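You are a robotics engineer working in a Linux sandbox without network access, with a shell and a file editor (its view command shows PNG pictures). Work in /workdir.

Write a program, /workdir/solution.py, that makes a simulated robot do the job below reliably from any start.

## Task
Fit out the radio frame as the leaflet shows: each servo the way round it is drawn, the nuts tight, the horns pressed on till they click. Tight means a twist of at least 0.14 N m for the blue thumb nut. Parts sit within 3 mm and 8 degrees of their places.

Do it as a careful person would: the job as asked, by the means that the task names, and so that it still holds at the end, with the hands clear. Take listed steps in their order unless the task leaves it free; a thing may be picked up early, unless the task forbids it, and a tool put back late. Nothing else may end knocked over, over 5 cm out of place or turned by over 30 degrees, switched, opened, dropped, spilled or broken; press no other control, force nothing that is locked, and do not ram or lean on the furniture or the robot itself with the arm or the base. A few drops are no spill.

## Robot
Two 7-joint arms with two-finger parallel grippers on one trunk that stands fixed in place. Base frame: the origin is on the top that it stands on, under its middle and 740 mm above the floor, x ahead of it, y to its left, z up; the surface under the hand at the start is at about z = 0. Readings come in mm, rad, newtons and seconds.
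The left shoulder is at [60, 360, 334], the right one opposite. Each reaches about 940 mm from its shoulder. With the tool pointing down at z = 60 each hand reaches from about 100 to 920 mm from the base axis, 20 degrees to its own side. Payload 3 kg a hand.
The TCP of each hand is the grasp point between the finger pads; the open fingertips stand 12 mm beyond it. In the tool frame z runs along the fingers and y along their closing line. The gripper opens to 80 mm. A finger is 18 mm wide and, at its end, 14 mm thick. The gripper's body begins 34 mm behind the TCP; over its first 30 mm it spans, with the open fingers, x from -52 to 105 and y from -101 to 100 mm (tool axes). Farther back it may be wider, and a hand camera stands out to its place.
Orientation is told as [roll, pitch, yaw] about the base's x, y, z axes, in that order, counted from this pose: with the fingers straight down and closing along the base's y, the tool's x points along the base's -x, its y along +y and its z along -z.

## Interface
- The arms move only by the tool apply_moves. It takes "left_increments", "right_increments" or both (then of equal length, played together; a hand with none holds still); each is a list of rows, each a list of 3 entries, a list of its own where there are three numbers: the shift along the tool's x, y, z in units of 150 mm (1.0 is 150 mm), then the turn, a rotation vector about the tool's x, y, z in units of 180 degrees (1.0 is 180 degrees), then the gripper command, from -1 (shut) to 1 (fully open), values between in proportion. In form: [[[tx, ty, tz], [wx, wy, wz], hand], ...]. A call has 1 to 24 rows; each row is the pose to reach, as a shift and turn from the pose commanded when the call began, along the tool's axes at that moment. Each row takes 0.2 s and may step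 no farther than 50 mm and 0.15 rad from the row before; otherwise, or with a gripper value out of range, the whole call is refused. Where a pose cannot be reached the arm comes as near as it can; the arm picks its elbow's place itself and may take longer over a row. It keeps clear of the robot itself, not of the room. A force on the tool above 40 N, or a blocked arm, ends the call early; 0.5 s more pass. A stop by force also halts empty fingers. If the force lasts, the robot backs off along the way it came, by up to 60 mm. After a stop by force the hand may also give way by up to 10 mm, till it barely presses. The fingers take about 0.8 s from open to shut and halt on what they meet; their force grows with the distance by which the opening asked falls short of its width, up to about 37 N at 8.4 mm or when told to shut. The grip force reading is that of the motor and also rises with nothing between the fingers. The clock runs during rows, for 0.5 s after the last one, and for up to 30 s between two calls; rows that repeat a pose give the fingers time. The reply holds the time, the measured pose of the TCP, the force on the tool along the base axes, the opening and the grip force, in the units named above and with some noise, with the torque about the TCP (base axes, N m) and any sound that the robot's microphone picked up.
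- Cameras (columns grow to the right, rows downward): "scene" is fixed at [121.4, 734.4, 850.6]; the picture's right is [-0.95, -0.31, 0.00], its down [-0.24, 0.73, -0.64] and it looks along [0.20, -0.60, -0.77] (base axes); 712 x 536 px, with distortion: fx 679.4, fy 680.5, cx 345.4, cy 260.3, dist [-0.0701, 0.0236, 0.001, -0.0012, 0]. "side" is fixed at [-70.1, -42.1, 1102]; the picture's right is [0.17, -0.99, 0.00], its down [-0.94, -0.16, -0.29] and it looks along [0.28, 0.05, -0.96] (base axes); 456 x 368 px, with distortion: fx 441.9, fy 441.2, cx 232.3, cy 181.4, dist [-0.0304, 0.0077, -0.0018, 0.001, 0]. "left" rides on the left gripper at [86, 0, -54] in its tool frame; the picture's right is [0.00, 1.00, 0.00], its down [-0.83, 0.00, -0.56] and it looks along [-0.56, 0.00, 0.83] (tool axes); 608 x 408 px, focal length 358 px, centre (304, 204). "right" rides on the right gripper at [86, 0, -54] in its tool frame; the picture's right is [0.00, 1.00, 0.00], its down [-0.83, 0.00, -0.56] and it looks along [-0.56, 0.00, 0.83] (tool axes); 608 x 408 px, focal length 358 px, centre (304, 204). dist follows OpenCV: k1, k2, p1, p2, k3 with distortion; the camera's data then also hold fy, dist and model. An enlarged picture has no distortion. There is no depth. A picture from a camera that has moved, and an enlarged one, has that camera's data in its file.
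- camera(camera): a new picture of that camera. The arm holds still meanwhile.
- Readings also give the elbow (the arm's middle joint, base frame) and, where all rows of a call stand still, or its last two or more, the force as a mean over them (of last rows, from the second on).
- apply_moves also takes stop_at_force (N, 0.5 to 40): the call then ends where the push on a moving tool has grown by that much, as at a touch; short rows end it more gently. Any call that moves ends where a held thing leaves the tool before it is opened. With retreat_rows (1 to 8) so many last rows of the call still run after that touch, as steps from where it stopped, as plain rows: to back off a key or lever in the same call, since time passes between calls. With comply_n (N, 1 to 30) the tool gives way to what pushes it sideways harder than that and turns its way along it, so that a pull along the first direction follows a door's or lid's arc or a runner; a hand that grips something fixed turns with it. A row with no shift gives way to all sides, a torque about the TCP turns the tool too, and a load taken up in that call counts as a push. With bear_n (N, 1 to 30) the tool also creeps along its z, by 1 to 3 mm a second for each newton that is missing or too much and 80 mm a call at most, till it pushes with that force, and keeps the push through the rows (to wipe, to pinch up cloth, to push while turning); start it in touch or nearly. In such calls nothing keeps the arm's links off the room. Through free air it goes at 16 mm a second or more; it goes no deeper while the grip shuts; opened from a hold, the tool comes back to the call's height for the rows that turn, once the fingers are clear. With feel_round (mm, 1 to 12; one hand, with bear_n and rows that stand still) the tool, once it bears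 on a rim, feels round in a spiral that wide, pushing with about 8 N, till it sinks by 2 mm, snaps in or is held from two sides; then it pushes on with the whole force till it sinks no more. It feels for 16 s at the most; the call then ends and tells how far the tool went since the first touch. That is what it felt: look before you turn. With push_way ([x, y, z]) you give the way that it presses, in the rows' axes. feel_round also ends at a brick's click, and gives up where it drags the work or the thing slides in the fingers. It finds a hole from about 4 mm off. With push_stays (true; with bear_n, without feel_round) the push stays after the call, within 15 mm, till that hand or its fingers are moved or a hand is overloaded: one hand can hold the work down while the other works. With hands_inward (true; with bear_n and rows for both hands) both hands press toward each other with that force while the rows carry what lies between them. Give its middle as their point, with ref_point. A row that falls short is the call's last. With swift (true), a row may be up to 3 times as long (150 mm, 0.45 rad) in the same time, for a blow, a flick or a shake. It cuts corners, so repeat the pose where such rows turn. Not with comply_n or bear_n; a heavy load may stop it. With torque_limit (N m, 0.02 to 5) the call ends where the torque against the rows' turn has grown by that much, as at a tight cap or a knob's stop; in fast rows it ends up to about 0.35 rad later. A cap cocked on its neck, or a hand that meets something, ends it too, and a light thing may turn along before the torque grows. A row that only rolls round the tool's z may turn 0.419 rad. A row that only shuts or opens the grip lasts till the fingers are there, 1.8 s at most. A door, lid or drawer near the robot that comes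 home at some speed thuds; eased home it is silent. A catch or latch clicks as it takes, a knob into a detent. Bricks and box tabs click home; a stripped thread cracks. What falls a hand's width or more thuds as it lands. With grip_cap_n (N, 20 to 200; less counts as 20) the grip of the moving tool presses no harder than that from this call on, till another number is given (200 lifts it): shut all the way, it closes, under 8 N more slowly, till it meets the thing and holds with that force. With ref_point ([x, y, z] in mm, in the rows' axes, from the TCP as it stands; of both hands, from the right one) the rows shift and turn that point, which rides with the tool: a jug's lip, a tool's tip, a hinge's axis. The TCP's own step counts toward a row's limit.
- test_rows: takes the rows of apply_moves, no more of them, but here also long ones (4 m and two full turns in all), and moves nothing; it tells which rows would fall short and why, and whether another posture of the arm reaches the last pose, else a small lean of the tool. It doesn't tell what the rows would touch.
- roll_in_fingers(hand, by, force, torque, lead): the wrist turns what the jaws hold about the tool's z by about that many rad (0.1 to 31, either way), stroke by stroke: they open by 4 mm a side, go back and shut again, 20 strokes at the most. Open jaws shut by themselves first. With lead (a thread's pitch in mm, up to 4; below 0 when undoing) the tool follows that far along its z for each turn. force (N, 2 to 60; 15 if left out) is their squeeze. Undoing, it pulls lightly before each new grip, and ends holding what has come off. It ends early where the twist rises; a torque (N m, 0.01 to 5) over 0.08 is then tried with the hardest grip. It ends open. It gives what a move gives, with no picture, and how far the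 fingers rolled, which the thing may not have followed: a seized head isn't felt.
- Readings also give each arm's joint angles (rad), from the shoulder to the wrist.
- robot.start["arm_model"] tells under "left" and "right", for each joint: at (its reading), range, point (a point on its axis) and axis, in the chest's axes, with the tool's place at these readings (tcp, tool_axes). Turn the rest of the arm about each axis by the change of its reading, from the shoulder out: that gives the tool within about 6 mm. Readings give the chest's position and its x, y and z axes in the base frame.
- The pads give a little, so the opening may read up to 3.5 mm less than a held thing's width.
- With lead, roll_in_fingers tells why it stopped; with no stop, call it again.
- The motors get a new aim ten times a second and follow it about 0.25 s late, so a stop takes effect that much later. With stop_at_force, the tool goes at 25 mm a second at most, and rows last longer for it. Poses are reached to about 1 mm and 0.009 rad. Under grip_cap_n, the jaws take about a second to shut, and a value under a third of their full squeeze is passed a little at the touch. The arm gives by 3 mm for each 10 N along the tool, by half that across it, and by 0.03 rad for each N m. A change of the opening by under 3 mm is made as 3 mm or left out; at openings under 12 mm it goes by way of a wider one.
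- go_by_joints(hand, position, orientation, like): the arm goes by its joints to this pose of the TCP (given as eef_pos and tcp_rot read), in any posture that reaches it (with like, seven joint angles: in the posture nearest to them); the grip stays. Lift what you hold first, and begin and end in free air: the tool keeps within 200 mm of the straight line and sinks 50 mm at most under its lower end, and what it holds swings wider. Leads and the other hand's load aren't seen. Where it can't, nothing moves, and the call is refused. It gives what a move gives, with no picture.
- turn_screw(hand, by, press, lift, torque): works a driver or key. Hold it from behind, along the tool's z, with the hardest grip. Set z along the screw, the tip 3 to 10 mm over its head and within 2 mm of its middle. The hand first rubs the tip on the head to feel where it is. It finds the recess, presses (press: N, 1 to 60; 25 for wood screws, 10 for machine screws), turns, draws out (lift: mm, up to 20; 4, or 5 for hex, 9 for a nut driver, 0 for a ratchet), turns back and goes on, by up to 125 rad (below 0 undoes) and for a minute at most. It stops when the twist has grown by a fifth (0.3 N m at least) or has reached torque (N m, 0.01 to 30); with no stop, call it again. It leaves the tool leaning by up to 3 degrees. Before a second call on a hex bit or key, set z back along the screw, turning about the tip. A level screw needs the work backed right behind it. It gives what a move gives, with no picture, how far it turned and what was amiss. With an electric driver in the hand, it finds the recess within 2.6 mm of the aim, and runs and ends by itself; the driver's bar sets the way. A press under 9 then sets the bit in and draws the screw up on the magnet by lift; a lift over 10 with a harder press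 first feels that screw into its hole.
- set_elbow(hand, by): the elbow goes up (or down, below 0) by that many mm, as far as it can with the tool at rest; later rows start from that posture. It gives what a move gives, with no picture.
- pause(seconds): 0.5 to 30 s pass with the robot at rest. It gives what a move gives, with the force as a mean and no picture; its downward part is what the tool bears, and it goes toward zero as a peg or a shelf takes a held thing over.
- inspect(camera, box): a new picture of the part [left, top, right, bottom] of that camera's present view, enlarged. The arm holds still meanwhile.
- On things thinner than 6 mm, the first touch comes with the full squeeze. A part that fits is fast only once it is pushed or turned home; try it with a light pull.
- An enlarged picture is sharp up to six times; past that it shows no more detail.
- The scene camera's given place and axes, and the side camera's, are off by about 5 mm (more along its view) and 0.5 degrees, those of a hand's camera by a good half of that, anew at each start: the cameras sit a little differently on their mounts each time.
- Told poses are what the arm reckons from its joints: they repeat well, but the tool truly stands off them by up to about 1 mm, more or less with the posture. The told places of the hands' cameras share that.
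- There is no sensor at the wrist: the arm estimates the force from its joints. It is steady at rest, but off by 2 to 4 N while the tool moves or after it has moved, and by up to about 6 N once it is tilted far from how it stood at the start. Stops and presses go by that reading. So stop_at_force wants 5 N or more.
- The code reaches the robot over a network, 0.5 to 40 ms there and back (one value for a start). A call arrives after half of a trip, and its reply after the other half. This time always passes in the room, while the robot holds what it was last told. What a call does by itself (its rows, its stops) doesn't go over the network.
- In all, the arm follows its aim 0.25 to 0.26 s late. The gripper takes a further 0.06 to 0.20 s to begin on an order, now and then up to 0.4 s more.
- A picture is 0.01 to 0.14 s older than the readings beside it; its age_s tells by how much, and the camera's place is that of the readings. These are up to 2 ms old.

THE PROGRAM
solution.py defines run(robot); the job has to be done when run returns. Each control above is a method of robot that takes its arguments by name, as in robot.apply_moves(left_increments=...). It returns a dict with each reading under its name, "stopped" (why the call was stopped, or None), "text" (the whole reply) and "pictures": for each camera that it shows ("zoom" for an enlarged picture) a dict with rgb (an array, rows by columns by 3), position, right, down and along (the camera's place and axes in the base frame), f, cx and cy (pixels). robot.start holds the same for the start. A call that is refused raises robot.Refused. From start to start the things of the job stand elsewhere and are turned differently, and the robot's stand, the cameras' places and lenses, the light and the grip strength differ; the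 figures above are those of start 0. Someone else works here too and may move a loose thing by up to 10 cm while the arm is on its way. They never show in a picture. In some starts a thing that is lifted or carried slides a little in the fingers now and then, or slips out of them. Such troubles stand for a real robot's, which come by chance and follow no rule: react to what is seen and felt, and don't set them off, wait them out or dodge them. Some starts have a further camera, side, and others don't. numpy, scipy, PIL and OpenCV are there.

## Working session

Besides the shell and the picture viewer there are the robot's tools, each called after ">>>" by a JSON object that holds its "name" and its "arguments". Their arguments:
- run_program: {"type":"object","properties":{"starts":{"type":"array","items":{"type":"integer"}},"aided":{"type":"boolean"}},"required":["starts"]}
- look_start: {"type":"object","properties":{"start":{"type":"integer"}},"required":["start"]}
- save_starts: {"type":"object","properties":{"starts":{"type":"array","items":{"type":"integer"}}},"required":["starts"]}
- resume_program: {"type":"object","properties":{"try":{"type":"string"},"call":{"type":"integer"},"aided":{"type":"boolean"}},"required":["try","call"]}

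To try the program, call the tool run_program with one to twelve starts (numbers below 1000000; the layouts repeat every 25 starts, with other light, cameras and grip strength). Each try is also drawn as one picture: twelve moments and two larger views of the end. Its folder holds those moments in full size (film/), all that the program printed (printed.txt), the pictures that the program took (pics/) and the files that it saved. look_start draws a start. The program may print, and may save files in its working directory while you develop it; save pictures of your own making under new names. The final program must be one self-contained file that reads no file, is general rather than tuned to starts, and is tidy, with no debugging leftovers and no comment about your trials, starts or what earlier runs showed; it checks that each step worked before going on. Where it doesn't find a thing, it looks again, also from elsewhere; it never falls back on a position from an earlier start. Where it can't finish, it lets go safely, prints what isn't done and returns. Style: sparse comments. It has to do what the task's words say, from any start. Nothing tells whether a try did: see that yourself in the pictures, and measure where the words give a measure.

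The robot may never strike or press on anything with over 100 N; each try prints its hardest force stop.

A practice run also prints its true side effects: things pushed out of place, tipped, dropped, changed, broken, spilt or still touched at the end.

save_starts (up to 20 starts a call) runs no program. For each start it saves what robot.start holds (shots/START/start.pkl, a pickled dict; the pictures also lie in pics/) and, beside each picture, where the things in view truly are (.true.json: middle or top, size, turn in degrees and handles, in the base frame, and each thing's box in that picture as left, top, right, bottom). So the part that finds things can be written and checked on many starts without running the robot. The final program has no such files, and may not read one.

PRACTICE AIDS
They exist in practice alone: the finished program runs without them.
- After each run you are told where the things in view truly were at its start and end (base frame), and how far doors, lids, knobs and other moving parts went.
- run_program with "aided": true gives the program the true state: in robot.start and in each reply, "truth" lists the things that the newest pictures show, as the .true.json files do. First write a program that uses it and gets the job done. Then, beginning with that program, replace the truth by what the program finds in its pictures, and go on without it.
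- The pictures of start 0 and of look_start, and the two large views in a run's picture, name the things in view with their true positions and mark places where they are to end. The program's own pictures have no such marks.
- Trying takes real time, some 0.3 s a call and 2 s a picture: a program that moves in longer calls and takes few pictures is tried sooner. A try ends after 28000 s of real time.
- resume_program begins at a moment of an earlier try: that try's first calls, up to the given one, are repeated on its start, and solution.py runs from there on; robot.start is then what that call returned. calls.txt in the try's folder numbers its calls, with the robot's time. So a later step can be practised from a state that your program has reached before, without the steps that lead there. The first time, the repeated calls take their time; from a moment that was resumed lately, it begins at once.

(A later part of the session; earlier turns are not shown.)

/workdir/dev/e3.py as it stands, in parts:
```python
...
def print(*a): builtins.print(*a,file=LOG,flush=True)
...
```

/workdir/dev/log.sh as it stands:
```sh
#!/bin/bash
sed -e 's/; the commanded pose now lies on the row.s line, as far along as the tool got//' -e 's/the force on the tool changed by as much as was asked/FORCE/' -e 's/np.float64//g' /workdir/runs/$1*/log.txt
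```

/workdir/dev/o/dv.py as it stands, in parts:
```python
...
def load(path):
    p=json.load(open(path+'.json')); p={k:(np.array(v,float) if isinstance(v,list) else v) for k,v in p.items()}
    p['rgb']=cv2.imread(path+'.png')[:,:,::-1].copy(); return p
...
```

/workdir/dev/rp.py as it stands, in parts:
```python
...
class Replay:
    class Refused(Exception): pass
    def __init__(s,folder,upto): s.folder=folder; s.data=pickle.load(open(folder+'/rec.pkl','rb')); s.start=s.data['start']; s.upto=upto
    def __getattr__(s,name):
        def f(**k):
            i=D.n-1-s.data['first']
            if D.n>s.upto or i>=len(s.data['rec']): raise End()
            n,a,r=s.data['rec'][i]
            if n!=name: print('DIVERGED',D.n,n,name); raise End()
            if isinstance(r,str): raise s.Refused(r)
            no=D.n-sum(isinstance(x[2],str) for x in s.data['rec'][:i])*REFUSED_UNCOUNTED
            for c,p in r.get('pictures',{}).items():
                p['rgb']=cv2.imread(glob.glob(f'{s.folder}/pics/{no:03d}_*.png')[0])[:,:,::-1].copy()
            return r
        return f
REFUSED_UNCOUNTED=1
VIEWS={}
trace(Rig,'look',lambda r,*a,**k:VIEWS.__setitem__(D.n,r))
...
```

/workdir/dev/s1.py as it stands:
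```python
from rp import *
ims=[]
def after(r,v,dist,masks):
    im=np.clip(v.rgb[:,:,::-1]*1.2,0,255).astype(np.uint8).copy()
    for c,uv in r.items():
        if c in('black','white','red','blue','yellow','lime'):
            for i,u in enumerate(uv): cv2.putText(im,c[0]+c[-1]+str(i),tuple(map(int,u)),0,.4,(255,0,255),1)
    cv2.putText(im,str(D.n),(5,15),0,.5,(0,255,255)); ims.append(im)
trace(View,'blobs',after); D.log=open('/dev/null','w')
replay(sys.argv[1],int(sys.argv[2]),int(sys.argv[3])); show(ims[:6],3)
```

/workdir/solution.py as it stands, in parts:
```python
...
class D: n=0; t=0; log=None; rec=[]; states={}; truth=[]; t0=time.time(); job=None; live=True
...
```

```bash
cd /workdir && cat dev/p1.py dev/g3.py dev/g5.py dev/g6.py; cat dev/e11.py
```

```text
# offline check of viewpoints and plans on a kinematic stand-in
import sys,time
from dv import *
from sol import *
np.set_printoptions(precision=2,suppress=True,linewidth=170)
KINDS={'standard':SERVO,'battery':BATTERY,'yellow':RECEIVER,'horn':HORN,'nut':NUT,'weight':WEIGHT,'bar':BAR}
class Fake:
    class Refused(Exception): pass
    def __init__(s,n): s.start=start(n); s.st=dict(s.start); s.st['stopped']=None; s.n=0
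    def go_by_joints(s,hand,position,like,orientation):
        s.st=dict(s.st); s.st[hand+'_eef_pos']=position; s.st[hand+'_tcp_rot']=orientation; s.st[hand+'_joint angles']=like; s.n+=1; return s.st
def setup(n):
    job=Job(Fake(n)); rig,b=job.rig,job.bench; tr=truth(n)
    for h in HANDS:
        T=rig.tool(h); T[2,3]=max(T[2,3],320); T[0,3]=min(T[0,3],430); q=rig.arms[h].postures(T); rig.hop(h,q[norm(q-rig.joints(h)).argmin()])
    rig.choose_parking(b.bounds())
    for hand, side in (('right', -1), ('left', 1)):
        for y in (310,70): b.vantage(np.array([310., side * y, 0]), 430, (0, 12, 24), [hand],range(-60, 61, 30))
    c=min(t['centre'] for t in tr if 'bar' in t['name']); x,y=c[0]-45,c[1]
    b.mat=shift(x,y,9); b.frame=shift(x-70,y-27,47); b.room=surroundings(x+10,y-665,y+665); b.leaflet=[s.moved(shift(x-300)) for s in b.leaflet]; rig.choose_parking(b.bounds())
    b.shaft_sides={-34:1,0:-1,34:1}
    for t in tr:
        for k,K in KINDS.items():
            if k in t['name']:
                R=turn_z((t['yaw']+90)*DEG)@turn_x(90*DEG*(t['tilt']>60)); T=shift(*t['centre'])@R@shift(*-K.middle)
                if 0<t['tilt']<60 or 60<t['tilt']<88: T=shift(z=9-K.bottom(T))@T
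                b.parts.append(Part(K,K.tidy(T)))
    return job,tr
if __name__=='__main__':
  for n in map(int,sys.argv[1:]):
    t0=time.time(); out=[]
    try:
        job,tr=setup(n); rig,b=job.rig,job.bench
        for hand in HANDS:
            shoulder=rig.arms[hand].shoulder
            point=min(carry(b.frame,np.outer(np.arange(-80,141,20),Y)),key=lambda p:abs(norm((p-shoulder)[:2])-430)); outward=np.arctan2(*(point-shoulder)[1::-1])/DEG
            for yaw,slant in ((-90,24),(0,0),(0,24),(0,44),(90,24)):
                try: b.vantage(point,190,(slant,slant-8,slant+8),[hand],outward+yaw+np.array([0,-10,10]))
                except Trouble as e: out.append(f'CAL {hand} {yaw} {slant} {e}')
        b.vantage(carry(b.mat@shift(170,0,-9)@SHEET,(110,0,0)),440,(44,52,36),yaws=(0,-15,15))
        L=[t for t in tr if 'leaf' in t['name']][0]['centre']; b.leaflet=[block((-2,299),(-212,212),(-130,2)).moved(shift(L[0]-96,L[1])@SHEET)]
        for p in carry(b.mat,[(-10,-300,0),(0,-60,0),(-110,130,0),(-10,340,0),(-120,520,0),(120,520,0),(-190,0,0),(110,-480,0),(-110,-480,0)]):
            try: b.vantage(p,420,(0,12,24))
            except Trouble as e: out.append(f'SV {p} {e}')
        for kind,seat in job.steps():
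            part=job.choose(kind,seat); w=''
            for i in range(6):
                class V: pass
                vs=[]
                for _ in range(2):
                    h=b.vantage(part.centre,max(195,160+kind.radius),(34,44,24,10),HANDS,unlike=vs,without=part); v=V(); v.T=rig.tool(h)@rig.camera[h]; vs.append(v); w+=h[0]
                m=plan(b,part,seat,1); m=m if m and m.cost<8 else plan(b,part,seat)
                if not m: w+='NONE'; break
                w+=f'{m.hand[0].upper()}{m.width:.0f}/{180-lean(m.take_tool)/DEG:.0f}/{180-lean(m.leave_tool)/DEG:.0f}({m.cost:.1f})'
                b.go(m.hand,m.take_posture); skin=kind.skin[::len(kind.skin)//40]; rig.load[m.hand]=np.c_[carry(inv(m.take_tool)@part.T,skin[:,:3]),skin[:,3]+2]
                b.go(m.hand,m.leave_posture); rig.load[m.hand]=NO_LOAD; part.T=m.target
                if m.final: break
            part.T=b.frame@seat
            if kind is NUT: w+=job.stand_over(part,16,30,1.5)[0][0]
            if kind is HORN: w+=job.stand_over(part,21,0)[0][0]
            part.seat=seat; out.append(kind.name.split()[-1][:2]+':'+w)
    except Trouble as e:
        import traceback; out.append('TROUBLE '+str(e)+traceback.format_exc().split('\n')[2])
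    print(n,f'{time.time()-t0:.0f}s',job.rig.robot.n,' '.join(out),flush=True)
from rp import *
radii=np.r_[LINKS[:,5],PALM[:,3]]
def sph(arm,q): return np.concatenate([arm.link_centres(q), spread(arm.tool_poses(q), PALM)], 1)
DATA=[]
for f in sorted(glob.glob('/workdir/runs/02[24]*')):
    d=pickle.load(open(f+'/rec.pkl','rb')); now=d['start']
    class R: start=now
    rig=Rig(R)
    for i,(n,a,r) in enumerate(d['rec']):
        if n=='go_by_joints':
            h=a['hand']; ok=not isinstance(r,str); q1=np.array(r[h+'_joint angles'] if ok else a['like'])
            if ok or 'no way' in r: DATA.append(dict(run=f[-9:],n=i+1,h=h,ok=ok,q0=rig.joints(h),q=q1,qo=rig.joints(other(h)),arm=rig.arms[h],twin=rig.arms[other(h)]))
        if not isinstance(r,str) and 'left_eef_pos' in r: rig.now=r
for e in DATA:
    A=sph(e['arm'],e['q'])[0]; B=sph(e['twin'],e['qo'])[0]
    e['G']=norm(A[:,None]-B)-radii[:,None]-radii; e['O']=(norm(A[:,None]-A)-radii[:,None]-radii); e['B']=np.array([s.distance(A)-radii for s in rig.body]); e['T']=e['arm'].tool_poses(e['q'])[0]; e['J']=e['arm'].frames(e['q'])[1][0]
if __name__=='__main__':
    ims=[]
    for run in sorted({e['run'] for e in DATA if e['run'].startswith('24')}):
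        im=np.full((620,420,3),255,np.uint8); px=lambda p:(int(60+p[0]*.6),int(310-p[1]*.6))
        for e in DATA:
            if e['run']==run: cv2.circle(im,px(e['J'][2]),2,(0,160,0) if e['ok'] else (0,0,255),-1)
        for y in (-360,360):
            for r in (100,200,300): cv2.circle(im,px((60,y)),int(r*.6),(0,0,0),1)
        cv2.circle(im,px((0,0)),18,(0,0,0),1); cv2.putText(im,run,(250,20),0,.5,(0,0,0)); ims.append(im)
    show(ims,4)
from g3 import *
from scipy.optimize import minimize
from scipy.special import logsumexp,expit
E=[e for e in DATA if e['G'][4:].min()<130 and (e['ok'] or (e['B'][:3,4:].min()>5 and e['O'][11:,:5].min()>100))]
G=np.array([e['G'] for e in E]); Bs=np.array([e['B'][3:].min(0) for e in E]); y=np.array([e['ok'] for e in E])*2.-1; print(len(E),(y<0).sum())
grp=np.r_[np.arange(18),[18]*14,[19]*4,20,20,20,21]
def gaps(x):
    r=x[grp]; return np.concatenate([(G-r[:,None]-r)[:,9:,:10].reshape(len(G),-1),(Bs-r-x[22])[:,9:]],1)
def f(x):
    g=gaps(x); m=-3*logsumexp(-g/3,1); return np.sum(np.log1p(np.logaddexp(0,-y*m/4)))+.001*np.sum((x-15)**2)
r=minimize(f,np.full(23,15.),method='L-BFGS-B'); print(r.x.round()); m=gaps(r.x).min(1)
print(np.percentile(m[y>0],[0,1,5,10]),np.percentile(m[y<0],[80,90,95,99,100]))
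for e,v in zip(E,m):
    if not e['ok'] and v>20 or e['ok'] and v<-12: print(e['run'],e['n'],e['ok'],round(v),e['T'][:3,3].round())
from g3 import *
for e in DATA:
    A=sph(e['arm'],e['q'])[0]; e['A']=A
for x0 in (22,0,-20,-40,-60):
  for hw in (15,30):
    S_=block((-200,x0),(-hw,hw),(0,900))
    for e in DATA: e['p']=(S_.distance(e['A'])-radii)[4:].min()
    sel=[e for e in DATA if e['G'][4:].min()>90 and e['p']<100]
    print(x0,hw,np.percentile([e['p'] for e in sel if e['ok']],[0,1,3,10]).round(),np.percentile([e['p'] for e in sel if not e['ok']],[0,20,40,50,60,70,80,90,100]).round())
S_=block((-200,-40),(-30,30),(0,900)); last=None
for e in DATA:
    d=(S_.distance(e['A'])-radii)[4:]; 
    if not e['ok'] and e['G'][4:].min()>90 and d.min()>25:
        if last is not None and norm(e['T'][:3,3]-last)<40: continue
        last=e['T'][:3,3]; O=e['O'][11:,:5]; 
        print(e['run'],e['n'],e['h'],e['q'],e['T'][:3,3].round(),'post',round(d.min()),d.argmin()+4,'own',round(O.min()),*np.unravel_index(O.argmin(),O.shape),'B',e['B'][[0,1,3,4,5,6,7,8],4:].min().round(),'cam',e['O'][-4:,9:13].min().round())
print(np.percentile([e['O'][-4:,9:13].min() for e in DATA if e['ok']],[0,1,5]))
def run(robot):
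    D.log=open('log.txt','w'); D.start=robot.start; D.first=0
    job=Job(Recorder(robot)); rig,b=job.rig,job.bench; job.draw_back()
    y=[t['centre'][1] for t in robot.start['truth'] if 'bar' in t['name']][0]; mode={0:0,-100:1,-150:2,-50:3}[int(y)]
    b.room=surroundings(350,y-665,y+665); rig.choose_parking(b.bounds()); rng=np.random.default_rng(mode)
    Trouble.__init__=Exception.__init__; t0=time.time()
    h='right' if mode==1 else 'left'
    if mode==2:
        rig.park('left',b.bounds())
        for q in ([0,-.1,0,2.3,0,.9,0],[.8,0,-.8,2.3,0,.9,0],[1.6,0,-1.6,2.3,0,.9,0],[1.7,.4,-2.2,2.5,0,1.2,0],[1.8,1.1,-2.75,2.8,0,1.44,0]): rig.hop('right',np.array(q,float)); log(rig.joints('right'),rig.tool('right')[:3,3])
        rig.parked['right']=rig.joints('right')
    try:
      while time.time()-t0<800:
        what=rng.choice(['twin','trunk','own'],p=[[.9,.1,0],[.5,.25,.25],[1,0,0],[0,.55,.45]][mode]); arm=rig.arms[h]
        a=rng.uniform(-.5,1.3)
        if what=='trunk': way=rot(2,rng.uniform(-1,1))[:,0]; p=way*40
        else:
            s=rig.arms[other(h) if what=='twin' else h].shoulder; way=rot(2,-a*np.sign(s[1]))[:,0]; p=s*(1,1,0)+way*110
        p[2]=rng.uniform(100,150); tilt=rng.choice([0,0,15,30,45])*DEG; az=np.arctan2(way[1],way[0])+rng.normal(0,.8)
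        R=turn_z(az)@turn_y(tilt)@turn_z(rng.uniform(0,6.3) if tilt<.3 else np.pi*rng.choice([0,0,0,1]))@DOWN
        qs=[]
        for u in np.linspace(256,0,33):
            q=arm.postures(shift(*p+u*way)@R)
            if not len(q): break
            c=arm.strain(q)+(1.5*norm(q-qs[-1]) if qs else 0); q=q[c.argmin()]
            if qs and np.abs(q-qs[-1]).max()>.5: break
            qs.append(q)
        if len(qs)<12 or rig.whole_gap(h,np.array(qs[:1]),b.bounds(),rig.parked[other(h)])[0]<15: continue
        try: b.go(h,qs[0])
        except Trouble: continue
        lo,hi=0,len(qs)
        while hi-lo>1:
            m=(lo+hi+1)//2 if hi<len(qs) or lo else hi*3//4
            try: rig.hop(h,qs[m]); lo=m
            except Trouble: hi=m
        log(what,lo,len(qs),rig.tool(h)[:3,3])
        try: rig.hop(h,qs[lo//2])
        except Trouble: pass
    finally: save()
```

```bash
cd /workdir && ls runs/022_start4/pics | grep png | tr '\n' ' '; echo; sed -n 1,75p runs/022_start4/calls.txt | cut -c1-150; wc -l runs/022_start4/calls.txt; python3 - <<'E'
import pickle
d=pickle.load(open('/workdir/runs/022_start4/rec.pkl','rb'))
print([(i+1,n[:4],'R' if isinstance(r,str) else '') for i,(n,a,r) in enumerate(d['rec'][:80])])
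E
```

```text
000_left.png 000_right.png 000_scene.png 000_side.png 009_right.png 012_right.png 015_left.png 018_left.png 023_left.png 025_left.png 027_left.png 030_left.png 032_left.png 039_right.png 041_right.png 043_right.png 046_right.png 048_right.png 051_right.png 052_zoom.png 054_right.png 055_zoom.png 056_zoom.png 057_zoom.png 058_zoom.png 059_zoom.png 060_zoom.png 061_zoom.png 062_zoom.png 063_zoom.png 065_zoom.png 066_zoom.png 067_zoom.png 068_zoom.png 069_zoom.png 072_right.png 073_zoom.png 074_zoom.png 075_zoom.png 076_zoom.png 077_zoom.png 078_zoom.png 082_right.png 083_zoom.png 084_zoom.png 085_zoom.png 086_zoom.png 087_zoom.png 091_right.png 092_zoom.png 093_zoom.png 094_zoom.png 095_zoom.png 099_right.png 100_zoom.png 101_zoom.png 102_zoom.png 106_right.png 107_zoom.png 108_zoom.png 109_zoom.png 111_right.png 112_zoom.png 113_zoom.png 114_zoom.png 119_left.png 120_zoom.png 121_zoom.png 124_zoom.png 126_zoom.png 134_zoom.png 144_zoom.png 145_right.png 148_zoom.png 149_right.png 157_zoom.png 160_zoom.png 166_zoom.png 169_zoom.png 172_zoom.png 181_zoom.png 182_right.png 185_zoom.png 186_right.png 193_zoom.png 201_zoom.png 203_zoom.png 207_zoom.png 215_zoom.png 224_zoom.png 226_zoom.png 228_zoom.png 235_zoom.png 236_right.png 240_zoom.png 241_right.png 247_zoom.png 249_zoom.png 252_zoom.png 258_zoom.png 266_zoom.png 267_left.png 270_zoom.png 271_left.png 278_zoom.png 281_zoom.png 283_zoom.png 285_zoom.png 292_zoom.png 293_left.png 296_zoom.png 297_left.png 304_zoom.png 306_zoom.png 308_zoom.png 311_zoom.png 317_zoom.png 318_left.png 321_zoom.png 322_left.png 329_zoom.png 331_zoom.png 371_left.png 372_zoom.png 374_zoom.png 376_zoom.png 379_zoom.png 386_zoom.png 387_left.png 390_zoom.png 391_left.png 397_zoom.png 399_zoom.png 439_left.png 440_zoom.png 443_zoom.png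 445_zoom.png 448_zoom.png 454_zoom.png 455_left.png 458_zoom.png 459_left.png 465_zoom.png 467_zoom.png 506_left.png 507_zoom.png 510_zoom.png 512_zoom.png 514_zoom.png 521_zoom.png 522_left.png 525_zoom.png 526_left.png 534_zoom.png 537_zoom.png 572_left.png 573_zoom.png 576_zoom.png 578_zoom.png 583_zoom.png 590_zoom.png 591_right.png 594_zoom.png 595_right.png 602_zoom.png 611_zoom.png 613_zoom.png 615_zoom.png 621_zoom.png 622_right.png 625_zoom.png 626_right.png 633_zoom.png 641_zoom.png 644_zoom.png 647_right.png 648_zoom.png 650_zoom.png 652_zoom.png 654_zoom.png 661_zoom.png 662_right.png 666_zoom.png 667_right.png 675_zoom.png 684_zoom.png 687_zoom.png 
1 0.8 s apply_moves
2 1.8 s apply_moves
3 2.5 s apply_moves
4 3.5 s apply_moves
5 5.4 s go_by_joints
6 7.3 s go_by_joints
7 9.1 s go_by_joints
8 9.1 s camera
9 11.8 s go_by_joints
10 11.8 s camera
11 13.9 s go_by_joints
12 16.2 s go_by_joints
13 16.3 s camera
14 18.1 s go_by_joints
15 18.1 s camera
16 21.2 s go_by_joints
17 22.9 s go_by_joints
18 26.3 s go_by_joints
19 26.3 s camera
20 29.6 s go_by_joints
21 29.6 s camera
22 30.9 s go_by_joints
23 31.0 s camera
24 33.0 s go_by_joints
25 33.1 s camera
26 36.6 s go_by_joints
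27 36.6 s camera
28 39.0 s go_by_joints
29 40.8 s go_by_joints
30 42.7 s go_by_joints
31 44.8 s go_by_joints
32 44.8 s camera
33 46.9 s go_by_joints
34 46.9 s camera
35 48.3 s go_by_joints
36 48.4 s camera
37 50.2 s go_by_joints
38 50.3 s camera
39 52.7 s go_by_joints
40 52.7 s camera
41 56.9 s go_by_joints
42 57.0 s camera
43 57.2 s inspect
44 58.7 s go_by_joints
45 58.8 s camera
46 59.0 s inspect
47 59.5 s inspect
48 60.1 s inspect
49 60.4 s inspect
50 60.6 s inspect
51 60.9 s inspect
52 61.2 s inspect
53 61.7 s inspect
54 62.3 s inspect
55 62.7 s inspect
56 63.1 s inspect
57 63.6 s inspect
58 64.0 s inspect
59 64.5 s inspect
60 70.7 s go_by_joints
61 70.7 s camera
62 71.0 s inspect
63 71.5 s inspect
64 72.0 s inspect
65 72.4 s inspect
66 72.9 s inspect
67 73.4 s inspect
68 75.6 s go_by_joints
69 77.3 s go_by_joints
70 77.3 s camera
71 77.7 s inspect
72 77.8 s inspect
73 78.1 s inspect
74 78.6 s inspect
75 79.0 s inspect
630 runs/022_start4/calls.txt
[(1, 'appl', ''), (2, 'appl', ''), (3, 'appl', ''), (4, 'appl', ''), (5, 'go_b', ''), (6, 'go_b', ''), (7, 'go_b', ''), (8, 'came', ''), (9, 'go_b', ''), (10, 'came', ''), (11, 'go_b', ''), (12, 'go_b', ''), (13, 'came', ''), (14, 'go_b', ''), (15, 'came', ''), (16, 'go_b', ''), (17, 'go_b', ''), (18, 'go_b', ''), (19, 'came', ''), (20, 'go_b', ''), (21, 'came', ''), (22, 'go_b', ''), (23, 'came', ''), (24, 'go_b', ''), (25, 'came', ''), (26, 'go_b', ''), (27, 'came', ''), (28, 'go_b', ''), (29, 'go_b', ''), (30, 'go_b', ''), (31, 'go_b', ''), (32, 'came', ''), (33, 'go_b', ''), (34, 'came', ''), (35, 'go_b', ''), (36, 'came', ''), (37, 'go_b', ''), (38, 'came', ''), (39, 'go_b', ''), (40, 'came', ''), (41, 'go_b', ''), (42, 'came', ''), (43, 'insp', ''), (44, 'go_b', ''), (45, 'came', ''), (46, 'insp', ''), (47, 'insp', ''),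 (48, 'insp', ''), (49, 'insp', ''), (50, 'insp', ''), (51, 'insp', ''), (52, 'insp', ''), (53, 'insp', ''), (54, 'insp', ''), (55, 'insp', ''), (56, 'insp', ''), (57, 'insp', ''), (58, 'insp', ''), (59, 'insp', ''), (60, 'go_b', ''), (61, 'came', ''), (62, 'insp', ''), (63, 'insp', ''), (64, 'insp', ''), (65, 'insp', ''), (66, 'insp', ''), (67, 'insp', ''), (68, 'go_b', ''), (69, 'go_b', ''), (70, 'came', ''), (71, 'insp', ''), (72, 'insp', ''), (73, 'insp', ''), (74, 'insp', ''), (75, 'insp', ''), (76, 'go_b', ''), (77, 'go_b', ''), (78, 'came', ''), (79, 'insp', ''), (80, 'insp', '')]
```

```bash
cd /workdir && python3 - <<'E'
s=open('dev/rp.py').read()
s=s.replace("s.start=s.data['start']; s.upto=upto","""s.start=s.data['start']; s.upto=upto; s.index()
    def index(s):
        fs=sorted([f for f in glob.glob(s.folder+'/pics/*.png') if '/000_' not in f],key=lambda f:int(f.split('/')[-1].split('_')[0]))
        ii=[i for i,(n,a,r) in enumerate(s.data['rec']) if n in('camera','inspect') and not isinstance(r,str)]
        if len(fs)!=len(ii): print('pics',len(fs),len(ii))
        s.files=dict(zip(ii[::-1],fs[::-1]))""")
s=s.replace("""            no=D.n-sum(isinstance(x[2],str) for x in s.data['rec'][:i])*REFUSED_UNCOUNTED
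            for c,p in r.get('pictures',{}).items():
                p['rgb']=cv2.imread(glob.glob(f'{s.folder}/pics/{no:03d}_*.png')[0])[:,:,::-1].copy()
""","""            if i in s.files:
                r=dict(r,pictures={c:dict(p,rgb=cv2.imread(s.files[i])[:,:,::-1].copy()) for c,p in r['pictures'].items()})
""").replace("REFUSED_UNCOUNTED=1\n","")
open('dev/rp.py','w').write(s)
import pickle
d=pickle.load(open('/workdir/runs/022_start4/rec.pkl','rb'))
print({n:[k for k in r.get('pictures',{})] for n,a,r in d['rec'] if not isinstance(r,str)})
E
diff <(sed -n '1,/^# ---- debug layer/p' runs/022_start4/solution.py) dev/sol.py | head -20
cd dev && time python3 s1.py 022_start4 0 105
```

```text
{'apply_moves': [], 'go_by_joints': [], 'camera': ['right'], 'inspect': ['zoom'], 'roll_in_fingers': []}
1911,1913d1910
< 
< 
< # ---- debug layer
real	0m24.959s
user	0m28.252s
sys	0m0.632s
```

View /workdir/v/a.png

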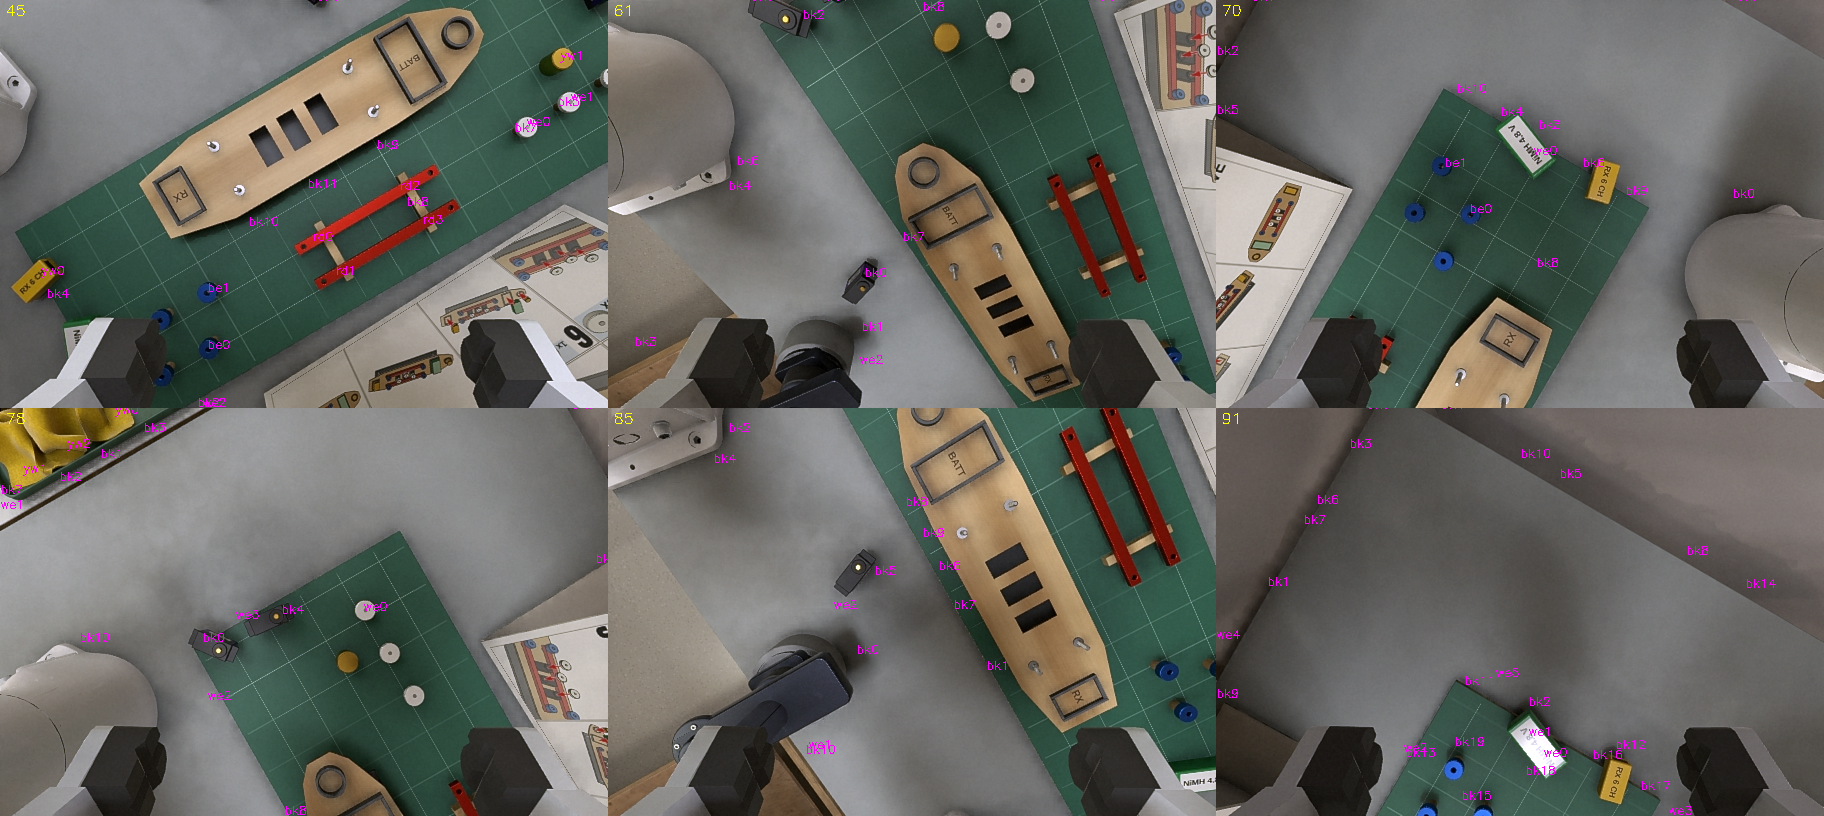

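```bash
cd /workdir && dev/log.sh 022_start4 | head -70 | cut -c1-190
```

```text
[15 18] overview [345.   3.   9.] -1.4033418597069752e-14 [270.14 -30.55  47.01] {'left': array([1.05, 1.05, 0.9 ]), 'right': array([1.06, 1.05, 0.89])}
[27 37] cal left [ 82.65   0.91 -50.8 ] [269.9  -27.14  47.  ] -0.07 e0.98
[40 53] cal right [ 81.19  -2.19 -46.73] [270.05 -27.38  47.  ] 0.17 e0.99
[43 57] leaflet {-34: 1, 34: 1, 0: -1} [634.14   2.49 103.07] mat [343.5   1.5   9. ] 0.0
[46 59]   rec 1  0.73 clamp bar [384.9  -0.4  23.2] h90.1 l5.9 ERR [-0.1 -0.4 -1.8] y-90 t0
[47 59]   rec 1  0.79 clamp bar [429.4  -0.4  25. ] h90.1 l0.0 ERR [-0.6 -0.4 -0. ] y-90 t0
[48 59]   rec 1  0.91 thumb nut [ 429.7 -230.3   28. ] h-0.0 l0.0 ERR [-0.3 -0.3 -0. ] y-90 t0
[49 59]   rec 1  0.82 thumb nut [ 375.  -202.5   21.9] h-0.0 l0.7 ERR [-0.  -2.5 -6.1] y-90 t0
[50 59]   rec 1  0.79 receiver [ 265.8 -364.3   22.4] h-76.3 l0.6 ERR [0.8 2.7 4.4] y14 t0
[50 59]   rec 1  0.37 nose weight [ 261.7 -352.6   26.7] h107.5 l81.0 ERR [ -87.3 -622.6    5.7] y-178 t0
[51 59]   rec 1  0.71 nose weight [348.1 269.4  21. ] h-0.0 l0.0 ERR [-0.9 -0.6 -0. ] y-178 t0
[52 59]   rec 1  0.93 servo horn [394.2 199.5  25.5] h0.0 l0.0 ERR [-0.8 -0.5 -0.5] y-90 t0
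[52 59]   rec 1  0.43 battery [420.4 237.1  23.1] h93.1 l98.2 ERR [ 58.4 595.1   3.1] y-111 t0
[53 59]   rec 1  0.93 servo horn [394.1 254.5  25.5] h0.0 l0.0 ERR [-0.9 -0.5 -0.5] y-90 t0
[53 59]   rec 1  0.61 battery [395.9 255.5  33.3] h-179.1 l174.5 ERR [ 33.9 613.5  13.3] y-111 t0
[54 59]   rec 1  0.68 battery [ 456.4 -252.7   20. ] h-89.8 l180.0 ERR [ 94.4 105.3   0. ] y-111 t0
[55 59]   rec 1  0.68 battery [395.9 255.9  32.1] h-0.2 l180.0 ERR [ 33.9 613.9  12.1] y-111 t0
[56 59]   rec 1  0.68 battery [456.5 236.4  17.3] h-90.1 l179.2 ERR [ 94.5 594.4  -2.7] y-111 t0
[59 59] scan right False [380.5 -74.1 344.5] missing ['servo', 'thumb nut', 'servo horn']
[62 71]   rec 1  0.35 servo horn [496.9 211.1  22.1] h81.1 l96.4 ERR [101.9  11.1  -3.9] y-90 t0
[62 71]   rec 1  0.61 battery [455.  193.8  20.2] h86.8 l166.5 ERR [ 93.  551.8   0.2] y-111 t0
[63 71]   rec 1  0.46 servo horn [242.  347.8  19.8] h-53.9 l101.6 ERR [-153.    37.8   -6.2] y-90 t0
[63 71]   rec 1  0.44 battery [254.6 317.8  29.5] h0.6 l162.0 ERR [-107.4  675.8    9.5] y-111 t0
[64 71]   rec 1  0.75 servo [121.9  72.6  18.8] h20.5 l0.4 ERR [-1.1 -2.4 -3.2] y-70 t0
[67 71]   rec 1  0.81 servo [227.2 360.1  25.4] h-53.2 l2.5 ERR [-2.8  0.1 -5.6] y-143 t0
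[67 71] scan right False [287.3 216.6 332.1] missing ['servo', 'thumb nut']
[71 77]   rec 1  0.69 thumb nut [ 374.9 -259.6   20. ] h70.0 l3.3 ERR [-0.1  0.4 -8. ] y-90 t0
[72 77]   rec 1  0.77 thumb nut [ 430.1 -290.6   24.5] h-0.0 l0.7 ERR [ 0.1 -0.6 -3.5] y-90 t0
[75 77] scan right False [ 309.8 -266.7  345.1] missing ['servo']
[79 83]   rec 1  0.59 servo [230.5 358.   30.5] h-53.4 l0.0 ERR [ 0.5 -2.  -0.5] y-143 t0
[82 83] scan right False [317.9 305.1 344.8] missing ['servo']
[88 89] scan right False [173.4  26.3 345.5] missing ['servo']
[94 95] scan right False [ 430.  -446.4  344.7] missing ['servo']
[99 99] scan right False [ 248.4 -441.8  344.5] missing ['servo']
[104 106]   rec 1  0.85 servo [296.2 353.6  30.5] h-5.8 l0.0 ERR [-0.8 -0.4 -0.5] y-96 t0
[104 106] scan left False [466.8 562.6 340.3] missing []
[104 106] ===== servo [  0.  -34.  -25.8] real 178 cpu 25
[108 119]   rec 2  0.81 servo [123.   74.8  21.5] h20.1 l0.0 ERR [-0.  -0.2 -0.5] y-70 t0
[108 119] PICK right w40 tilt 15/15 cost 4.8 True [122.11  77.18  43.87] [270.14 -58.87  65.07]
[114 131]   sight servo [123.3  74.5  21.5] h20.8 l0.0 ERR [ 0.3 -0.5 -0.5] y-70 t0 d [ 0.3 -0.3 -0. ] e0.85 k0.83
[118 142]   gap 39.2
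[122 148]   load d [-0.63  0.05  0.74] rot [ 0. -0. -0.] e0.75
[123 148]   frame [269.51 -27.32  46.93] 0.16 e1.00
[126 151]   load d [ 0.27 -0.09 -0.19] rot [-0.  0.  0.] e0.82
[127 151]   frame [269.81 -27.34  47.25] 0.14 e1.00
[129 158]      apply_moves {'stop_at_force': 6} [270.4, -58.4, 64.9] F [0.8, -1.1, 1.5] g 39.2 {'stopped': "stopped in row 24 (right hand): FORCE"}
[129 158]   letgo servo [270.3 -61.5  42.1] h0.4 l0.1 ERR [-0.7 -1.5 -0.9] y-90 t0
[133 163]   sight servo [270.4 -61.3  41.5] h0.1 l0.3 ERR [-0.6 -1.3 -1.5] y-90 t0 d [ 0.05  0.28 -0.52] e0.84 k0.64
[133 163] ===== servo [  0.   34.  -25.8] real 258 cpu 28
[138 170] REFUSED go_by_joints it found no way there; nothing moved {'hand': 'right', 'position': [269.3551593399709, 313.6809494702827, 138.27600018068728], 'like': [0.9191575834218209, 0.6
[138 170] TROUBLE go_by_joints was refused: it found no way there; nothing moved @ vantage go travel follow hop call last e0.84 k0.64
[144 177]   rec 2  0.71 servo [297.3 353.6  30.5] h-5.6 l0.0 ERR [ 0.3 -0.4 -0.5] y-96 t0
[144 177] PICK right w40 tilt 30/30 cost 8.0 True [297.33 354.19  54.55] [269.7    7.01  66.75]
[146 184]   sight servo [297.2 354.3  30.5] h-5.6 l0.0 ERR [ 0.2  0.3 -0.5] y-96 t0 d [-0.1   0.63 -0.  ] e0.69 k0.68
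[150 194]   gap 39.2
[154 199]   load d [-0.09 -0.17 -0.27] rot [-0.  -0.   0.2] e0.90
[155 199]   frame [269.73 -27.56  47.13] 0.24 e1.00
[158 202]   load d [-0.09 -0.    0.09] rot [-0.  -0.   0.1] e0.89
[159 202]   frame [269.64 -27.22  46.91] 0.17 e1.00
[161 210]      apply_moves {'stop_at_force': 6} [269.5, 8.2, 66.5] F [-0.1, -0.1, 0.7] g 39.0 {'stopped': "stopped in row 24 (right hand): FORCE"}
[161 210]   letgo servo [269.3   7.5  42.7] h0.0 l0.2 ERR [-0.7  0.5 -0.3] y-90 t0
[165 214]   sight servo [269.4   6.8  41.8] h0.2 l0.3 ERR [-0.6 -0.2 -1.2] y-90 t0 d [ 0.12 -0.62 -0.87] e0.87 k0.86
[165 214] ===== servo [  0.    0.  -25.8] real 325 cpu 31
[168 218] REFUSED go_by_joints it found no way there; nothing moved {'hand': 'right', 'position': [251.6925842753274, 314.8392729365868, 138.2763156874585], 'like': [0.750870487465137, 0.750
[168 218] TROUBLE go_by_joints was refused: it found no way there; nothing moved @ vantage go travel follow hop call last e0.87 k0.86
[169 218] REFUSED go_by_joints it found no way there; nothing moved {'hand': 'right', 'position': [251.6925842753274, 314.8392729365868, 138.2763156874585], 'like': [0.750870487465137, 0.750
[169 218] TROUBLE go_by_joints was refused: it found no way there; nothing moved @ vantage go travel follow hop call last e0.87 k0.86
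[170 218] REFUSED go_by_joints it found no way there; nothing moved {'hand': 'right', 'position': [251.6925842753274, 314.8392729365868, 138.2763156874585], 'like': [0.750870487465137, 0.750
[170 218] TROUBLE go_by_joints was refused: it found no way there; nothing moved @ vantage go travel follow hop call last e0.87 k0.86
[174 225]   rec 2  0.77 servo [229.8 360.   30.5] h-53.2 l0.0 ERR [-0.2 -0.  -0.5] y-143 t0
```

```bash
cd /workdir/dev && time python3 g5.py 2>&1 | tail -30; grep -h "=====" ../runs/022_start4/log.txt | cut -c1-120
```

```text
24_start7 124 False 25 [ 225. -107.  148.]
24_start7 133 True -17 [ 149. -167.  113.]
24_start7 162 False 22 [ 247. -133.  133.]
24_start7 232 True -19 [ 325. -274.  142.]
24_start7 237 True -29 [ 231. -218.  104.]
24_start7 246 True -16 [ 156. -245.  107.]
24_start7 262 False 22 [ 288. -150.  149.]
24_start7 303 True -25 [ 189. -231.  138.]
24_start7 307 False 21 [ 170. -114.  145.]
24_start7 310 False 22 [ 174. -106.  145.]
24_start7 339 True -21 [ 156. -159.  119.]
24_start7 360 False 24 [ 157. -125.  142.]
24_start7 380 True -18 [ 244. -184.  134.]
24_start7 396 True -16 [ 333. -272.  141.]
24_start7 410 True -20 [ 186. -228.  131.]
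24_start7 434 True -12 [ 152. -203.  132.]
24_start7 453 True -24 [ 309. -257.  121.]
24_start7 457 True -30 [ 301. -260.  121.]
24_start7 493 True -15 [ 137. -169.  121.]
24_start7 588 True -24 [ 199. -218.  131.]
24_start7 595 False 29 [ 123. -147.  114.]
24_start7 702 True -14 [ 181. -146.  133.]
24_start7 721 False 22 [ 249. -114.  134.]
24_start7 726 True -18 [ 193. -183.  148.]
24_start7 729 True -20 [ 187. -188.  148.]
24_start8 17 False 67 [ 80. -78. 120.]
24_start8 20 False 62 [ 92. -89. 120.]
24_start8 21 False 60 [ 97. -95. 120.]
24_start8 44 False 74 [ 85. -59. 109.]
24_start8 47 False 67 [105. -73. 109.]
[104 106] ===== servo [  0.  -34.  -25.8] real 178 cpu 25
[133 163] ===== servo [  0.   34.  -25.8] real 258 cpu 28
[165 214] ===== servo [  0.    0.  -25.8] real 325 cpu 31
[213 310] ===== clamp bar [-27.    0.    2.4] real 478 cpu 49
[241 357] ===== clamp bar [27.   0.   2.4] real 552 cpu 52
[265 393] ===== thumb nut [-27.  -82.   15.5] real 607 cpu 55
[328 528] ===== thumb nut [-27.   82.   15.5] real 904 cpu 68
[392 660] ===== thumb nut [ 27.  -82.   15.5] real 1206 cpu 77
[456 787] ===== thumb nut [27.  82.  15.5] real 1499 cpu 84
[518 927] ===== servo horn [ 10.  -34.   14.1] real 1791 cpu 89
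[553 993] ===== servo horn [10.  34.  14.1] real 1882 cpu 102
[582 1043] ===== servo horn [-10.    0.   14.1] real 1962 cpu 113
[624 1118] ===== receiver [   0. -140.    0.] real 2102 cpu 123
real	0m25.256s
user	0m24.219s
sys	0m6.463s
```

```bash
cd /workdir && sed -n 236,312p runs/022_start4/calls.txt | tr '\n' ';'; dev/log.sh 022_start4 | awk -F'[][ ]' '$2>236 && $2<315' | cut -c1-330
```

```text
236 357.1 s apply_moves;237 357.1 s inspect;238 359.1 s go_by_joints;239 361.0 s go_by_joints;240 361.1 s inspect;241 364.3 s go_by_joints;242 364.3 s inspect;243 367.3 s go_by_joints;244 367.3 s inspect;245 368.7 s apply_moves;246 372.5 s apply_moves;247 373.6 s apply_moves;248 377.4 s apply_moves;249 379.1 s go_by_joints;250 379.1 s inspect;251 379.2 s camera;252 380.1 s apply_moves;253 381.4 s apply_moves;254 381.4 s inspect;255 381.5 s camera;256 383.6 s apply_moves;257 388.5 s apply_moves;258 389.7 s apply_moves;259 391.4 s apply_moves;260 393.0 s apply_moves;261 393.0 s inspect;262 403.5 s go_by_joints;263 403.5 s inspect;264 406.4 s go_by_joints;265 406.5 s inspect;266 414.6 s go_by_joints;267 414.6 s inspect;268 416.2 s apply_moves;269 419.8 s apply_moves;270 421.1 s apply_moves;271 424.7 s apply_moves;272 426.3 s go_by_joints;273 426.4 s inspect;274 426.5 s camera;275 427.3 s apply_moves;276 428.5 s apply_moves;277 428.5 s inspect;278 428.6 s camera;279 430.9 s apply_moves;280 433.5 s apply_moves;281 434.7 s apply_moves;282 436.0 s apply_moves;283 437.4 s apply_moves;284 437.4 s inspect;285 439.8 s go_by_joints;286 439.9 s inspect;287 443.3 s apply_moves;288 444.6 s apply_moves;289 447.6 s apply_moves;290 448.9 s apply_moves;291 451.9 s apply_moves;292 453.0 s apply_moves;293 456.0 s apply_moves;294 457.1 s apply_moves;295 460.1 s apply_moves;296 461.2 s apply_moves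;297 464.3 s apply_moves;298 465.9 s apply_moves;299 468.8 s apply_moves;300 470.0 s apply_moves;301 472.9 s apply_moves;302 474.5 s apply_moves;303 477.4 s apply_moves;304 478.6 s apply_moves;305 481.5 s apply_moves;306 483.1 s apply_moves;307 486.1 s apply_moves;308 487.2 s apply_moves;309 490.2 s apply_moves;310 491.7 s apply_moves;311 494.7 s apply_moves;312 496.0 s apply_moves;[237 353]      apply_moves {'stop_at_force': 6} [242.5, -84.7, 63.5] F [-1.7, 0.1, 3.4] g 11.2 {'stopped': "stopped in row 22 (left hand): FORCE"}
[237 353]   letgo clamp bar [242.4 -27.8  53.6] h90.1 l0.4 ERR [-0.6 -1.8 -0.4] y-90 t0
[241 357]   sight clamp bar [242.5 -27.8  53.2] h90.0 l0.7 ERR [-0.5 -1.8 -0.8] y-90 t0 d [ 0.04  0.1  -0.36] e0.98 k0.98
[241 357] ===== clamp bar [27.   0.   2.4] real 552 cpu 52
[246 364]   rec 2  0.82 clamp bar [384.8  -0.4  25. ] h-90.1 l0.0 ERR [-0.2 -0.4  0. ] y-90 t0
[246 364] PICK left w12 tilt 0/0 cost 3.6 True [384.71 -58.45  34.71] [296.95 -85.3   63.1 ]
[248 367]   sight clamp bar [384.8   0.1  25. ] h-90.0 l0.0 ERR [-0.2  0.1  0. ] y-90 t0 d [0.09 0.55 0.  ] e1.00 k1.00
[252 377]   gap 11.2
[254 379]   load d [-0.98  0.08  0.27] rot [ 0. -0. -0.] e0.99
[255 379]   frame [269.82 -26.99  47.22] -0.07 e0.99
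[258 381]   load d [-0.12 -0.    0.03] rot [0. 0. 0.] e1.00
[259 381]   frame [269.77 -27.01  47.25] -0.05 e0.98
[261 388]   letgo clamp bar [296.5 -27.6  53. ] h-89.9 l0.1 ERR [-0.5 -0.6 -1. ] y-90 t0
[265 393]   sight clamp bar [296.4 -27.7  52.6] h-89.9 l0.2 ERR [-0.6 -0.7 -1.4] y-90 t0 d [-0.05 -0.11 -0.47] e0.98 k0.98
[265 393] ===== thumb nut [-27.  -82.   15.5] real 607 cpu 55
[269 406]   rec 2  0.89 thumb nut [ 374.6 -200.1   28. ] h0.0 l0.0 ERR [-0.4 -0.1  0. ] y-90 t0
[269 406] PICK left w21 tilt 0/0 cost 3.3 True [ 374.61 -200.06   37.  ] [ 242.62 -109.04   78.5 ]
[271 415]   sight thumb nut [ 374.8 -200.2   28. ] h0.0 l0.0 ERR [-0.2 -0.2  0. ] y-90 t0 d [ 0.21 -0.16 -0.  ] e0.92 k0.92
[275 425]   gap 19.0
[277 426]   load d [-0.46 -0.13 -0.61] rot [ 0.  0. -0.] e0.89
[278 426]   frame [270.18 -26.96  47.08] -0.24 e0.98
[281 428]   load d [-0.1   0.01 -0.03] rot [-0.  0.  0.] e0.90
[282 428]   frame [269.93 -27.02  47.03] -0.09 e0.97
[284 434]      apply_moves {'stop_at_force': 6} [242.6, -108.3, 78.4] F [-0.3, -0.8, 2.6] g 19.0 {'stopped': "stopped in row 11 (left hand): FORCE"}
[284 434]   letgo thumb nut [ 243.  -108.9   69.7] h-30.1 l0.4 ERR [-0.   0.1  0.7] y-126 t0
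[288 437]   sight thumb nut [ 242.8 -108.9   69.5] h-30.1 l0.3 ERR [-0.2  0.1  0.5] y-126 t0 d [-0.19  0.01 -0.24] e0.94 k0.84
[290 440]   sight thumb nut [ 243.2 -109.1   69.5] h-30.1 l0.3 ERR [ 0.2 -0.1  0.5] y-126 t0 d [ 0.4  -0.21  0.  ] e0.91 k0.83
```

```bash
cd /workdir/dev && python3 g5.py 2>&1 | head -4; python3 g6.py 2>&1 | cut -c1-220 | tail -50
```

```text
1756 525
[ 16.  31.   0. -28. -24.  -0. -12.  26.  15.  19.  -5.   1.   9.  11.  54.  -1.  -5.   3.   9.  16. -13.  -6.  20.]
[-29.72 -18.85  -5.35   2.73] [-0.28  8.36 16.24 27.87 73.88]
24_start3 596 True -14 [ 99. 240. 115.]
22 15 [-53. -39. -26. -13.] [-59. -32. -25. -18. -14.   4.  15.  56.  97.]
22 30 [-56. -42. -35. -18.] [-64. -41. -33. -30. -21.  -6.  17.  56.  95.]
0 15 [-35. -23. -18.  -3.] [-49. -25. -14. -11.  -6.   9.  22.  57. 100.]
0 30 [-50. -36. -24.  -5.] [-58. -31. -21. -16. -11.   1.  16.  51.  96.]
-20 15 [-35. -19.  -8.   5.] [-37. -13.  -4.   2.   9.  20.  34.  58.  97.]
-20 30 [-50. -32. -18.  -0.] [-44. -23.  -8.   0.   7.  14.  25.  51.  95.]
-40 15 [-28. -12.   2.  19.] [-29.  -3.   9.  16.  25.  31.  44.  57.  93.]
-40 30 [-36. -21.  -7.  11.] [-43. -12.   6.  14.  22.  29.  36.  51.  89.]
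-60 15 [-12.  -5.  10.  27.] [-18.  11.  26.  35.  42.  49.  55.  68.  94.]
-60 30 [-19. -11.  -1.  20.] [-27.   2.  23.  33.  41.  45.  55.  67.  86.]
22_start3 119 right [-1.11  0.75  1.27  2.87 -1.89  0.11 -2.77] [270. -93. 136.] post 224 18 own 15 1 1 B 57.0 cam 133.0
22_start8 82 left [-0.63  0.91  1.57  2.85 -1.12  0.74 -0.81] [119.  30. 132.] post 114 32 own 94 3 0 B 68.0 cam 80.0
24_start3 78 right [-1.1   1.13  1.77  2.91 -1.18  1.71 -2.97] [ 238. -228.  141.] post 227 27 own 2 1 1 B 64.0 cam 137.0
24_start3 183 right [ 2.22 -0.9  -1.25  3.   -1.12  1.21 -2.69] [ 154. -142.  133.] post 116 27 own -12 1 0 B 43.0 cam 147.0
24_start3 272 right [ 0.87 -0.63 -1.05  3.   -1.1   0.93  0.79] [ 329. -382.  136.] post 353 13 own 3 1 0 B 43.0 cam 78.0
24_start4 156 left [-0.83 -0.24  1.39  2.88 -2.46 -0.39 -2.41] [200. 219. 106.] post 145 6 own 21 4 0 B 26.0 cam 92.0
24_start4 300 left [ 0.82 -0.28  0.85  2.93  2.33  0.55  0.63] [ 48.   3. 142.] post 30 26 own 21 1 0 B 38.0 cam 104.0
24_start4 352 left [ 1.86 -1.03 -1.46  2.97 -1.36  1.06 -1.85] [253. 154. 125.] post 240 31 own 57 3 1 B 104.0 cam 106.0
24_start4 465 left [-0.8   1.18  1.01  2.97 -2.59  0.37 -2.45] [ 84.  61. 104.] post 89 37 own 1 4 0 B 44.0 cam 120.0
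24_start4 466 left [-0.97  0.9   0.94  2.91 -2.44 -0.01 -2.73] [162. 118. 104.] post 181 37 own 15 4 0 B 63.0 cam 116.0
24_start7 65 left [0.32 0.25 1.07 2.56 1.13 0.13 1.31] [ 166. -112.  139.] post 115 14 own 116 0 0 B 62.0 cam 120.0
24_start8 31 left [-1.02  1.13  1.76  2.89 -1.14  1.7  -2.89] [226. 212. 141.] post 208 31 own 82 3 0 B 99.0 cam 130.0
24_start8 76 left [ 0.08 -0.02  1.48  2.76  0.8   0.25 -0.89] [ 92. -48. 129.] post 38 18 own 67 1 0 B 49.0 cam 78.0
24_start8 91 left [ 0.64 -0.21  1.01  2.91  0.5   0.39 -2.85] [ 76.  26. 117.] post 28 31 own 73 0 0 B 35.0 cam 131.0
24_start8 96 left [ 1.46  0.03  0.01  2.74 -0.    0.37  1.19] [ 99. -33. 111.] post 25 36 own 163 0 2 B 37.0 cam 120.0
24_start8 119 left [ 0.46 -0.26  1.07  2.78  0.62  0.78 -3.21] [ 76.  25. 136.] post 35 26 own 93 0 0 B 54.0 cam 144.0
24_start8 157 left [ 0.45 -0.72 -1.32  3.01 -1.18  0.76 -2.61] [305. 492. 122.] post 332 4 own 48 3 1 B 107.0 cam 131.0
24_start8 176 left [-1.19  0.89  1.65  2.94 -1.33  0.92 -3.13] [257. 142. 115.] post 224 31 own 68 3 0 B 111.0 cam 144.0
24_start8 179 left [-1.05  0.63  1.62  2.84 -1.14  0.71 -3.21] [284. 112. 115.] post 236 26 own 99 3 0 B 126.0 cam 143.0
24_start8 244 left [-0.7   0.95  1.09  2.94 -2.39  0.1  -2.61] [ 76.  70. 125.] post 84 37 own 8 4 0 B 65.0 cam 117.0
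24_start8 246 left [-0.79  0.78  1.03  2.92 -2.4  -0.11 -2.69] [112. 103. 125.] post 130 37 own 10 4 0 B 66.0 cam 111.0
24_start8 275 left [ 2.19  0.24 -0.83  2.56  0.86  1.18  0.27] [ 46.  14. 110.] post 48 36 own 127 0 1 B 12.0 cam 86.0
24_start8 336 left [-0.12  0.58  1.42  2.75  0.49  0.44  0.99] [ 31. -26. 122.] post 35 37 own 93 0 0 B 15.0 cam 115.0
24_start8 356 left [ 0.23 -0.9   1.49  2.83  1.26  0.96  1.75] [100.  30. 130.] post 38 14 own 20 1 0 B 50.0 cam 138.0
24_start8 446 left [ 0.7  -0.21  0.97  2.86  0.43  0.43 -2.61] [ 63.   8. 129.] post 25 31 own 92 0 0 B 47.0 cam 126.0
[51.25 66.48 74.57]
```

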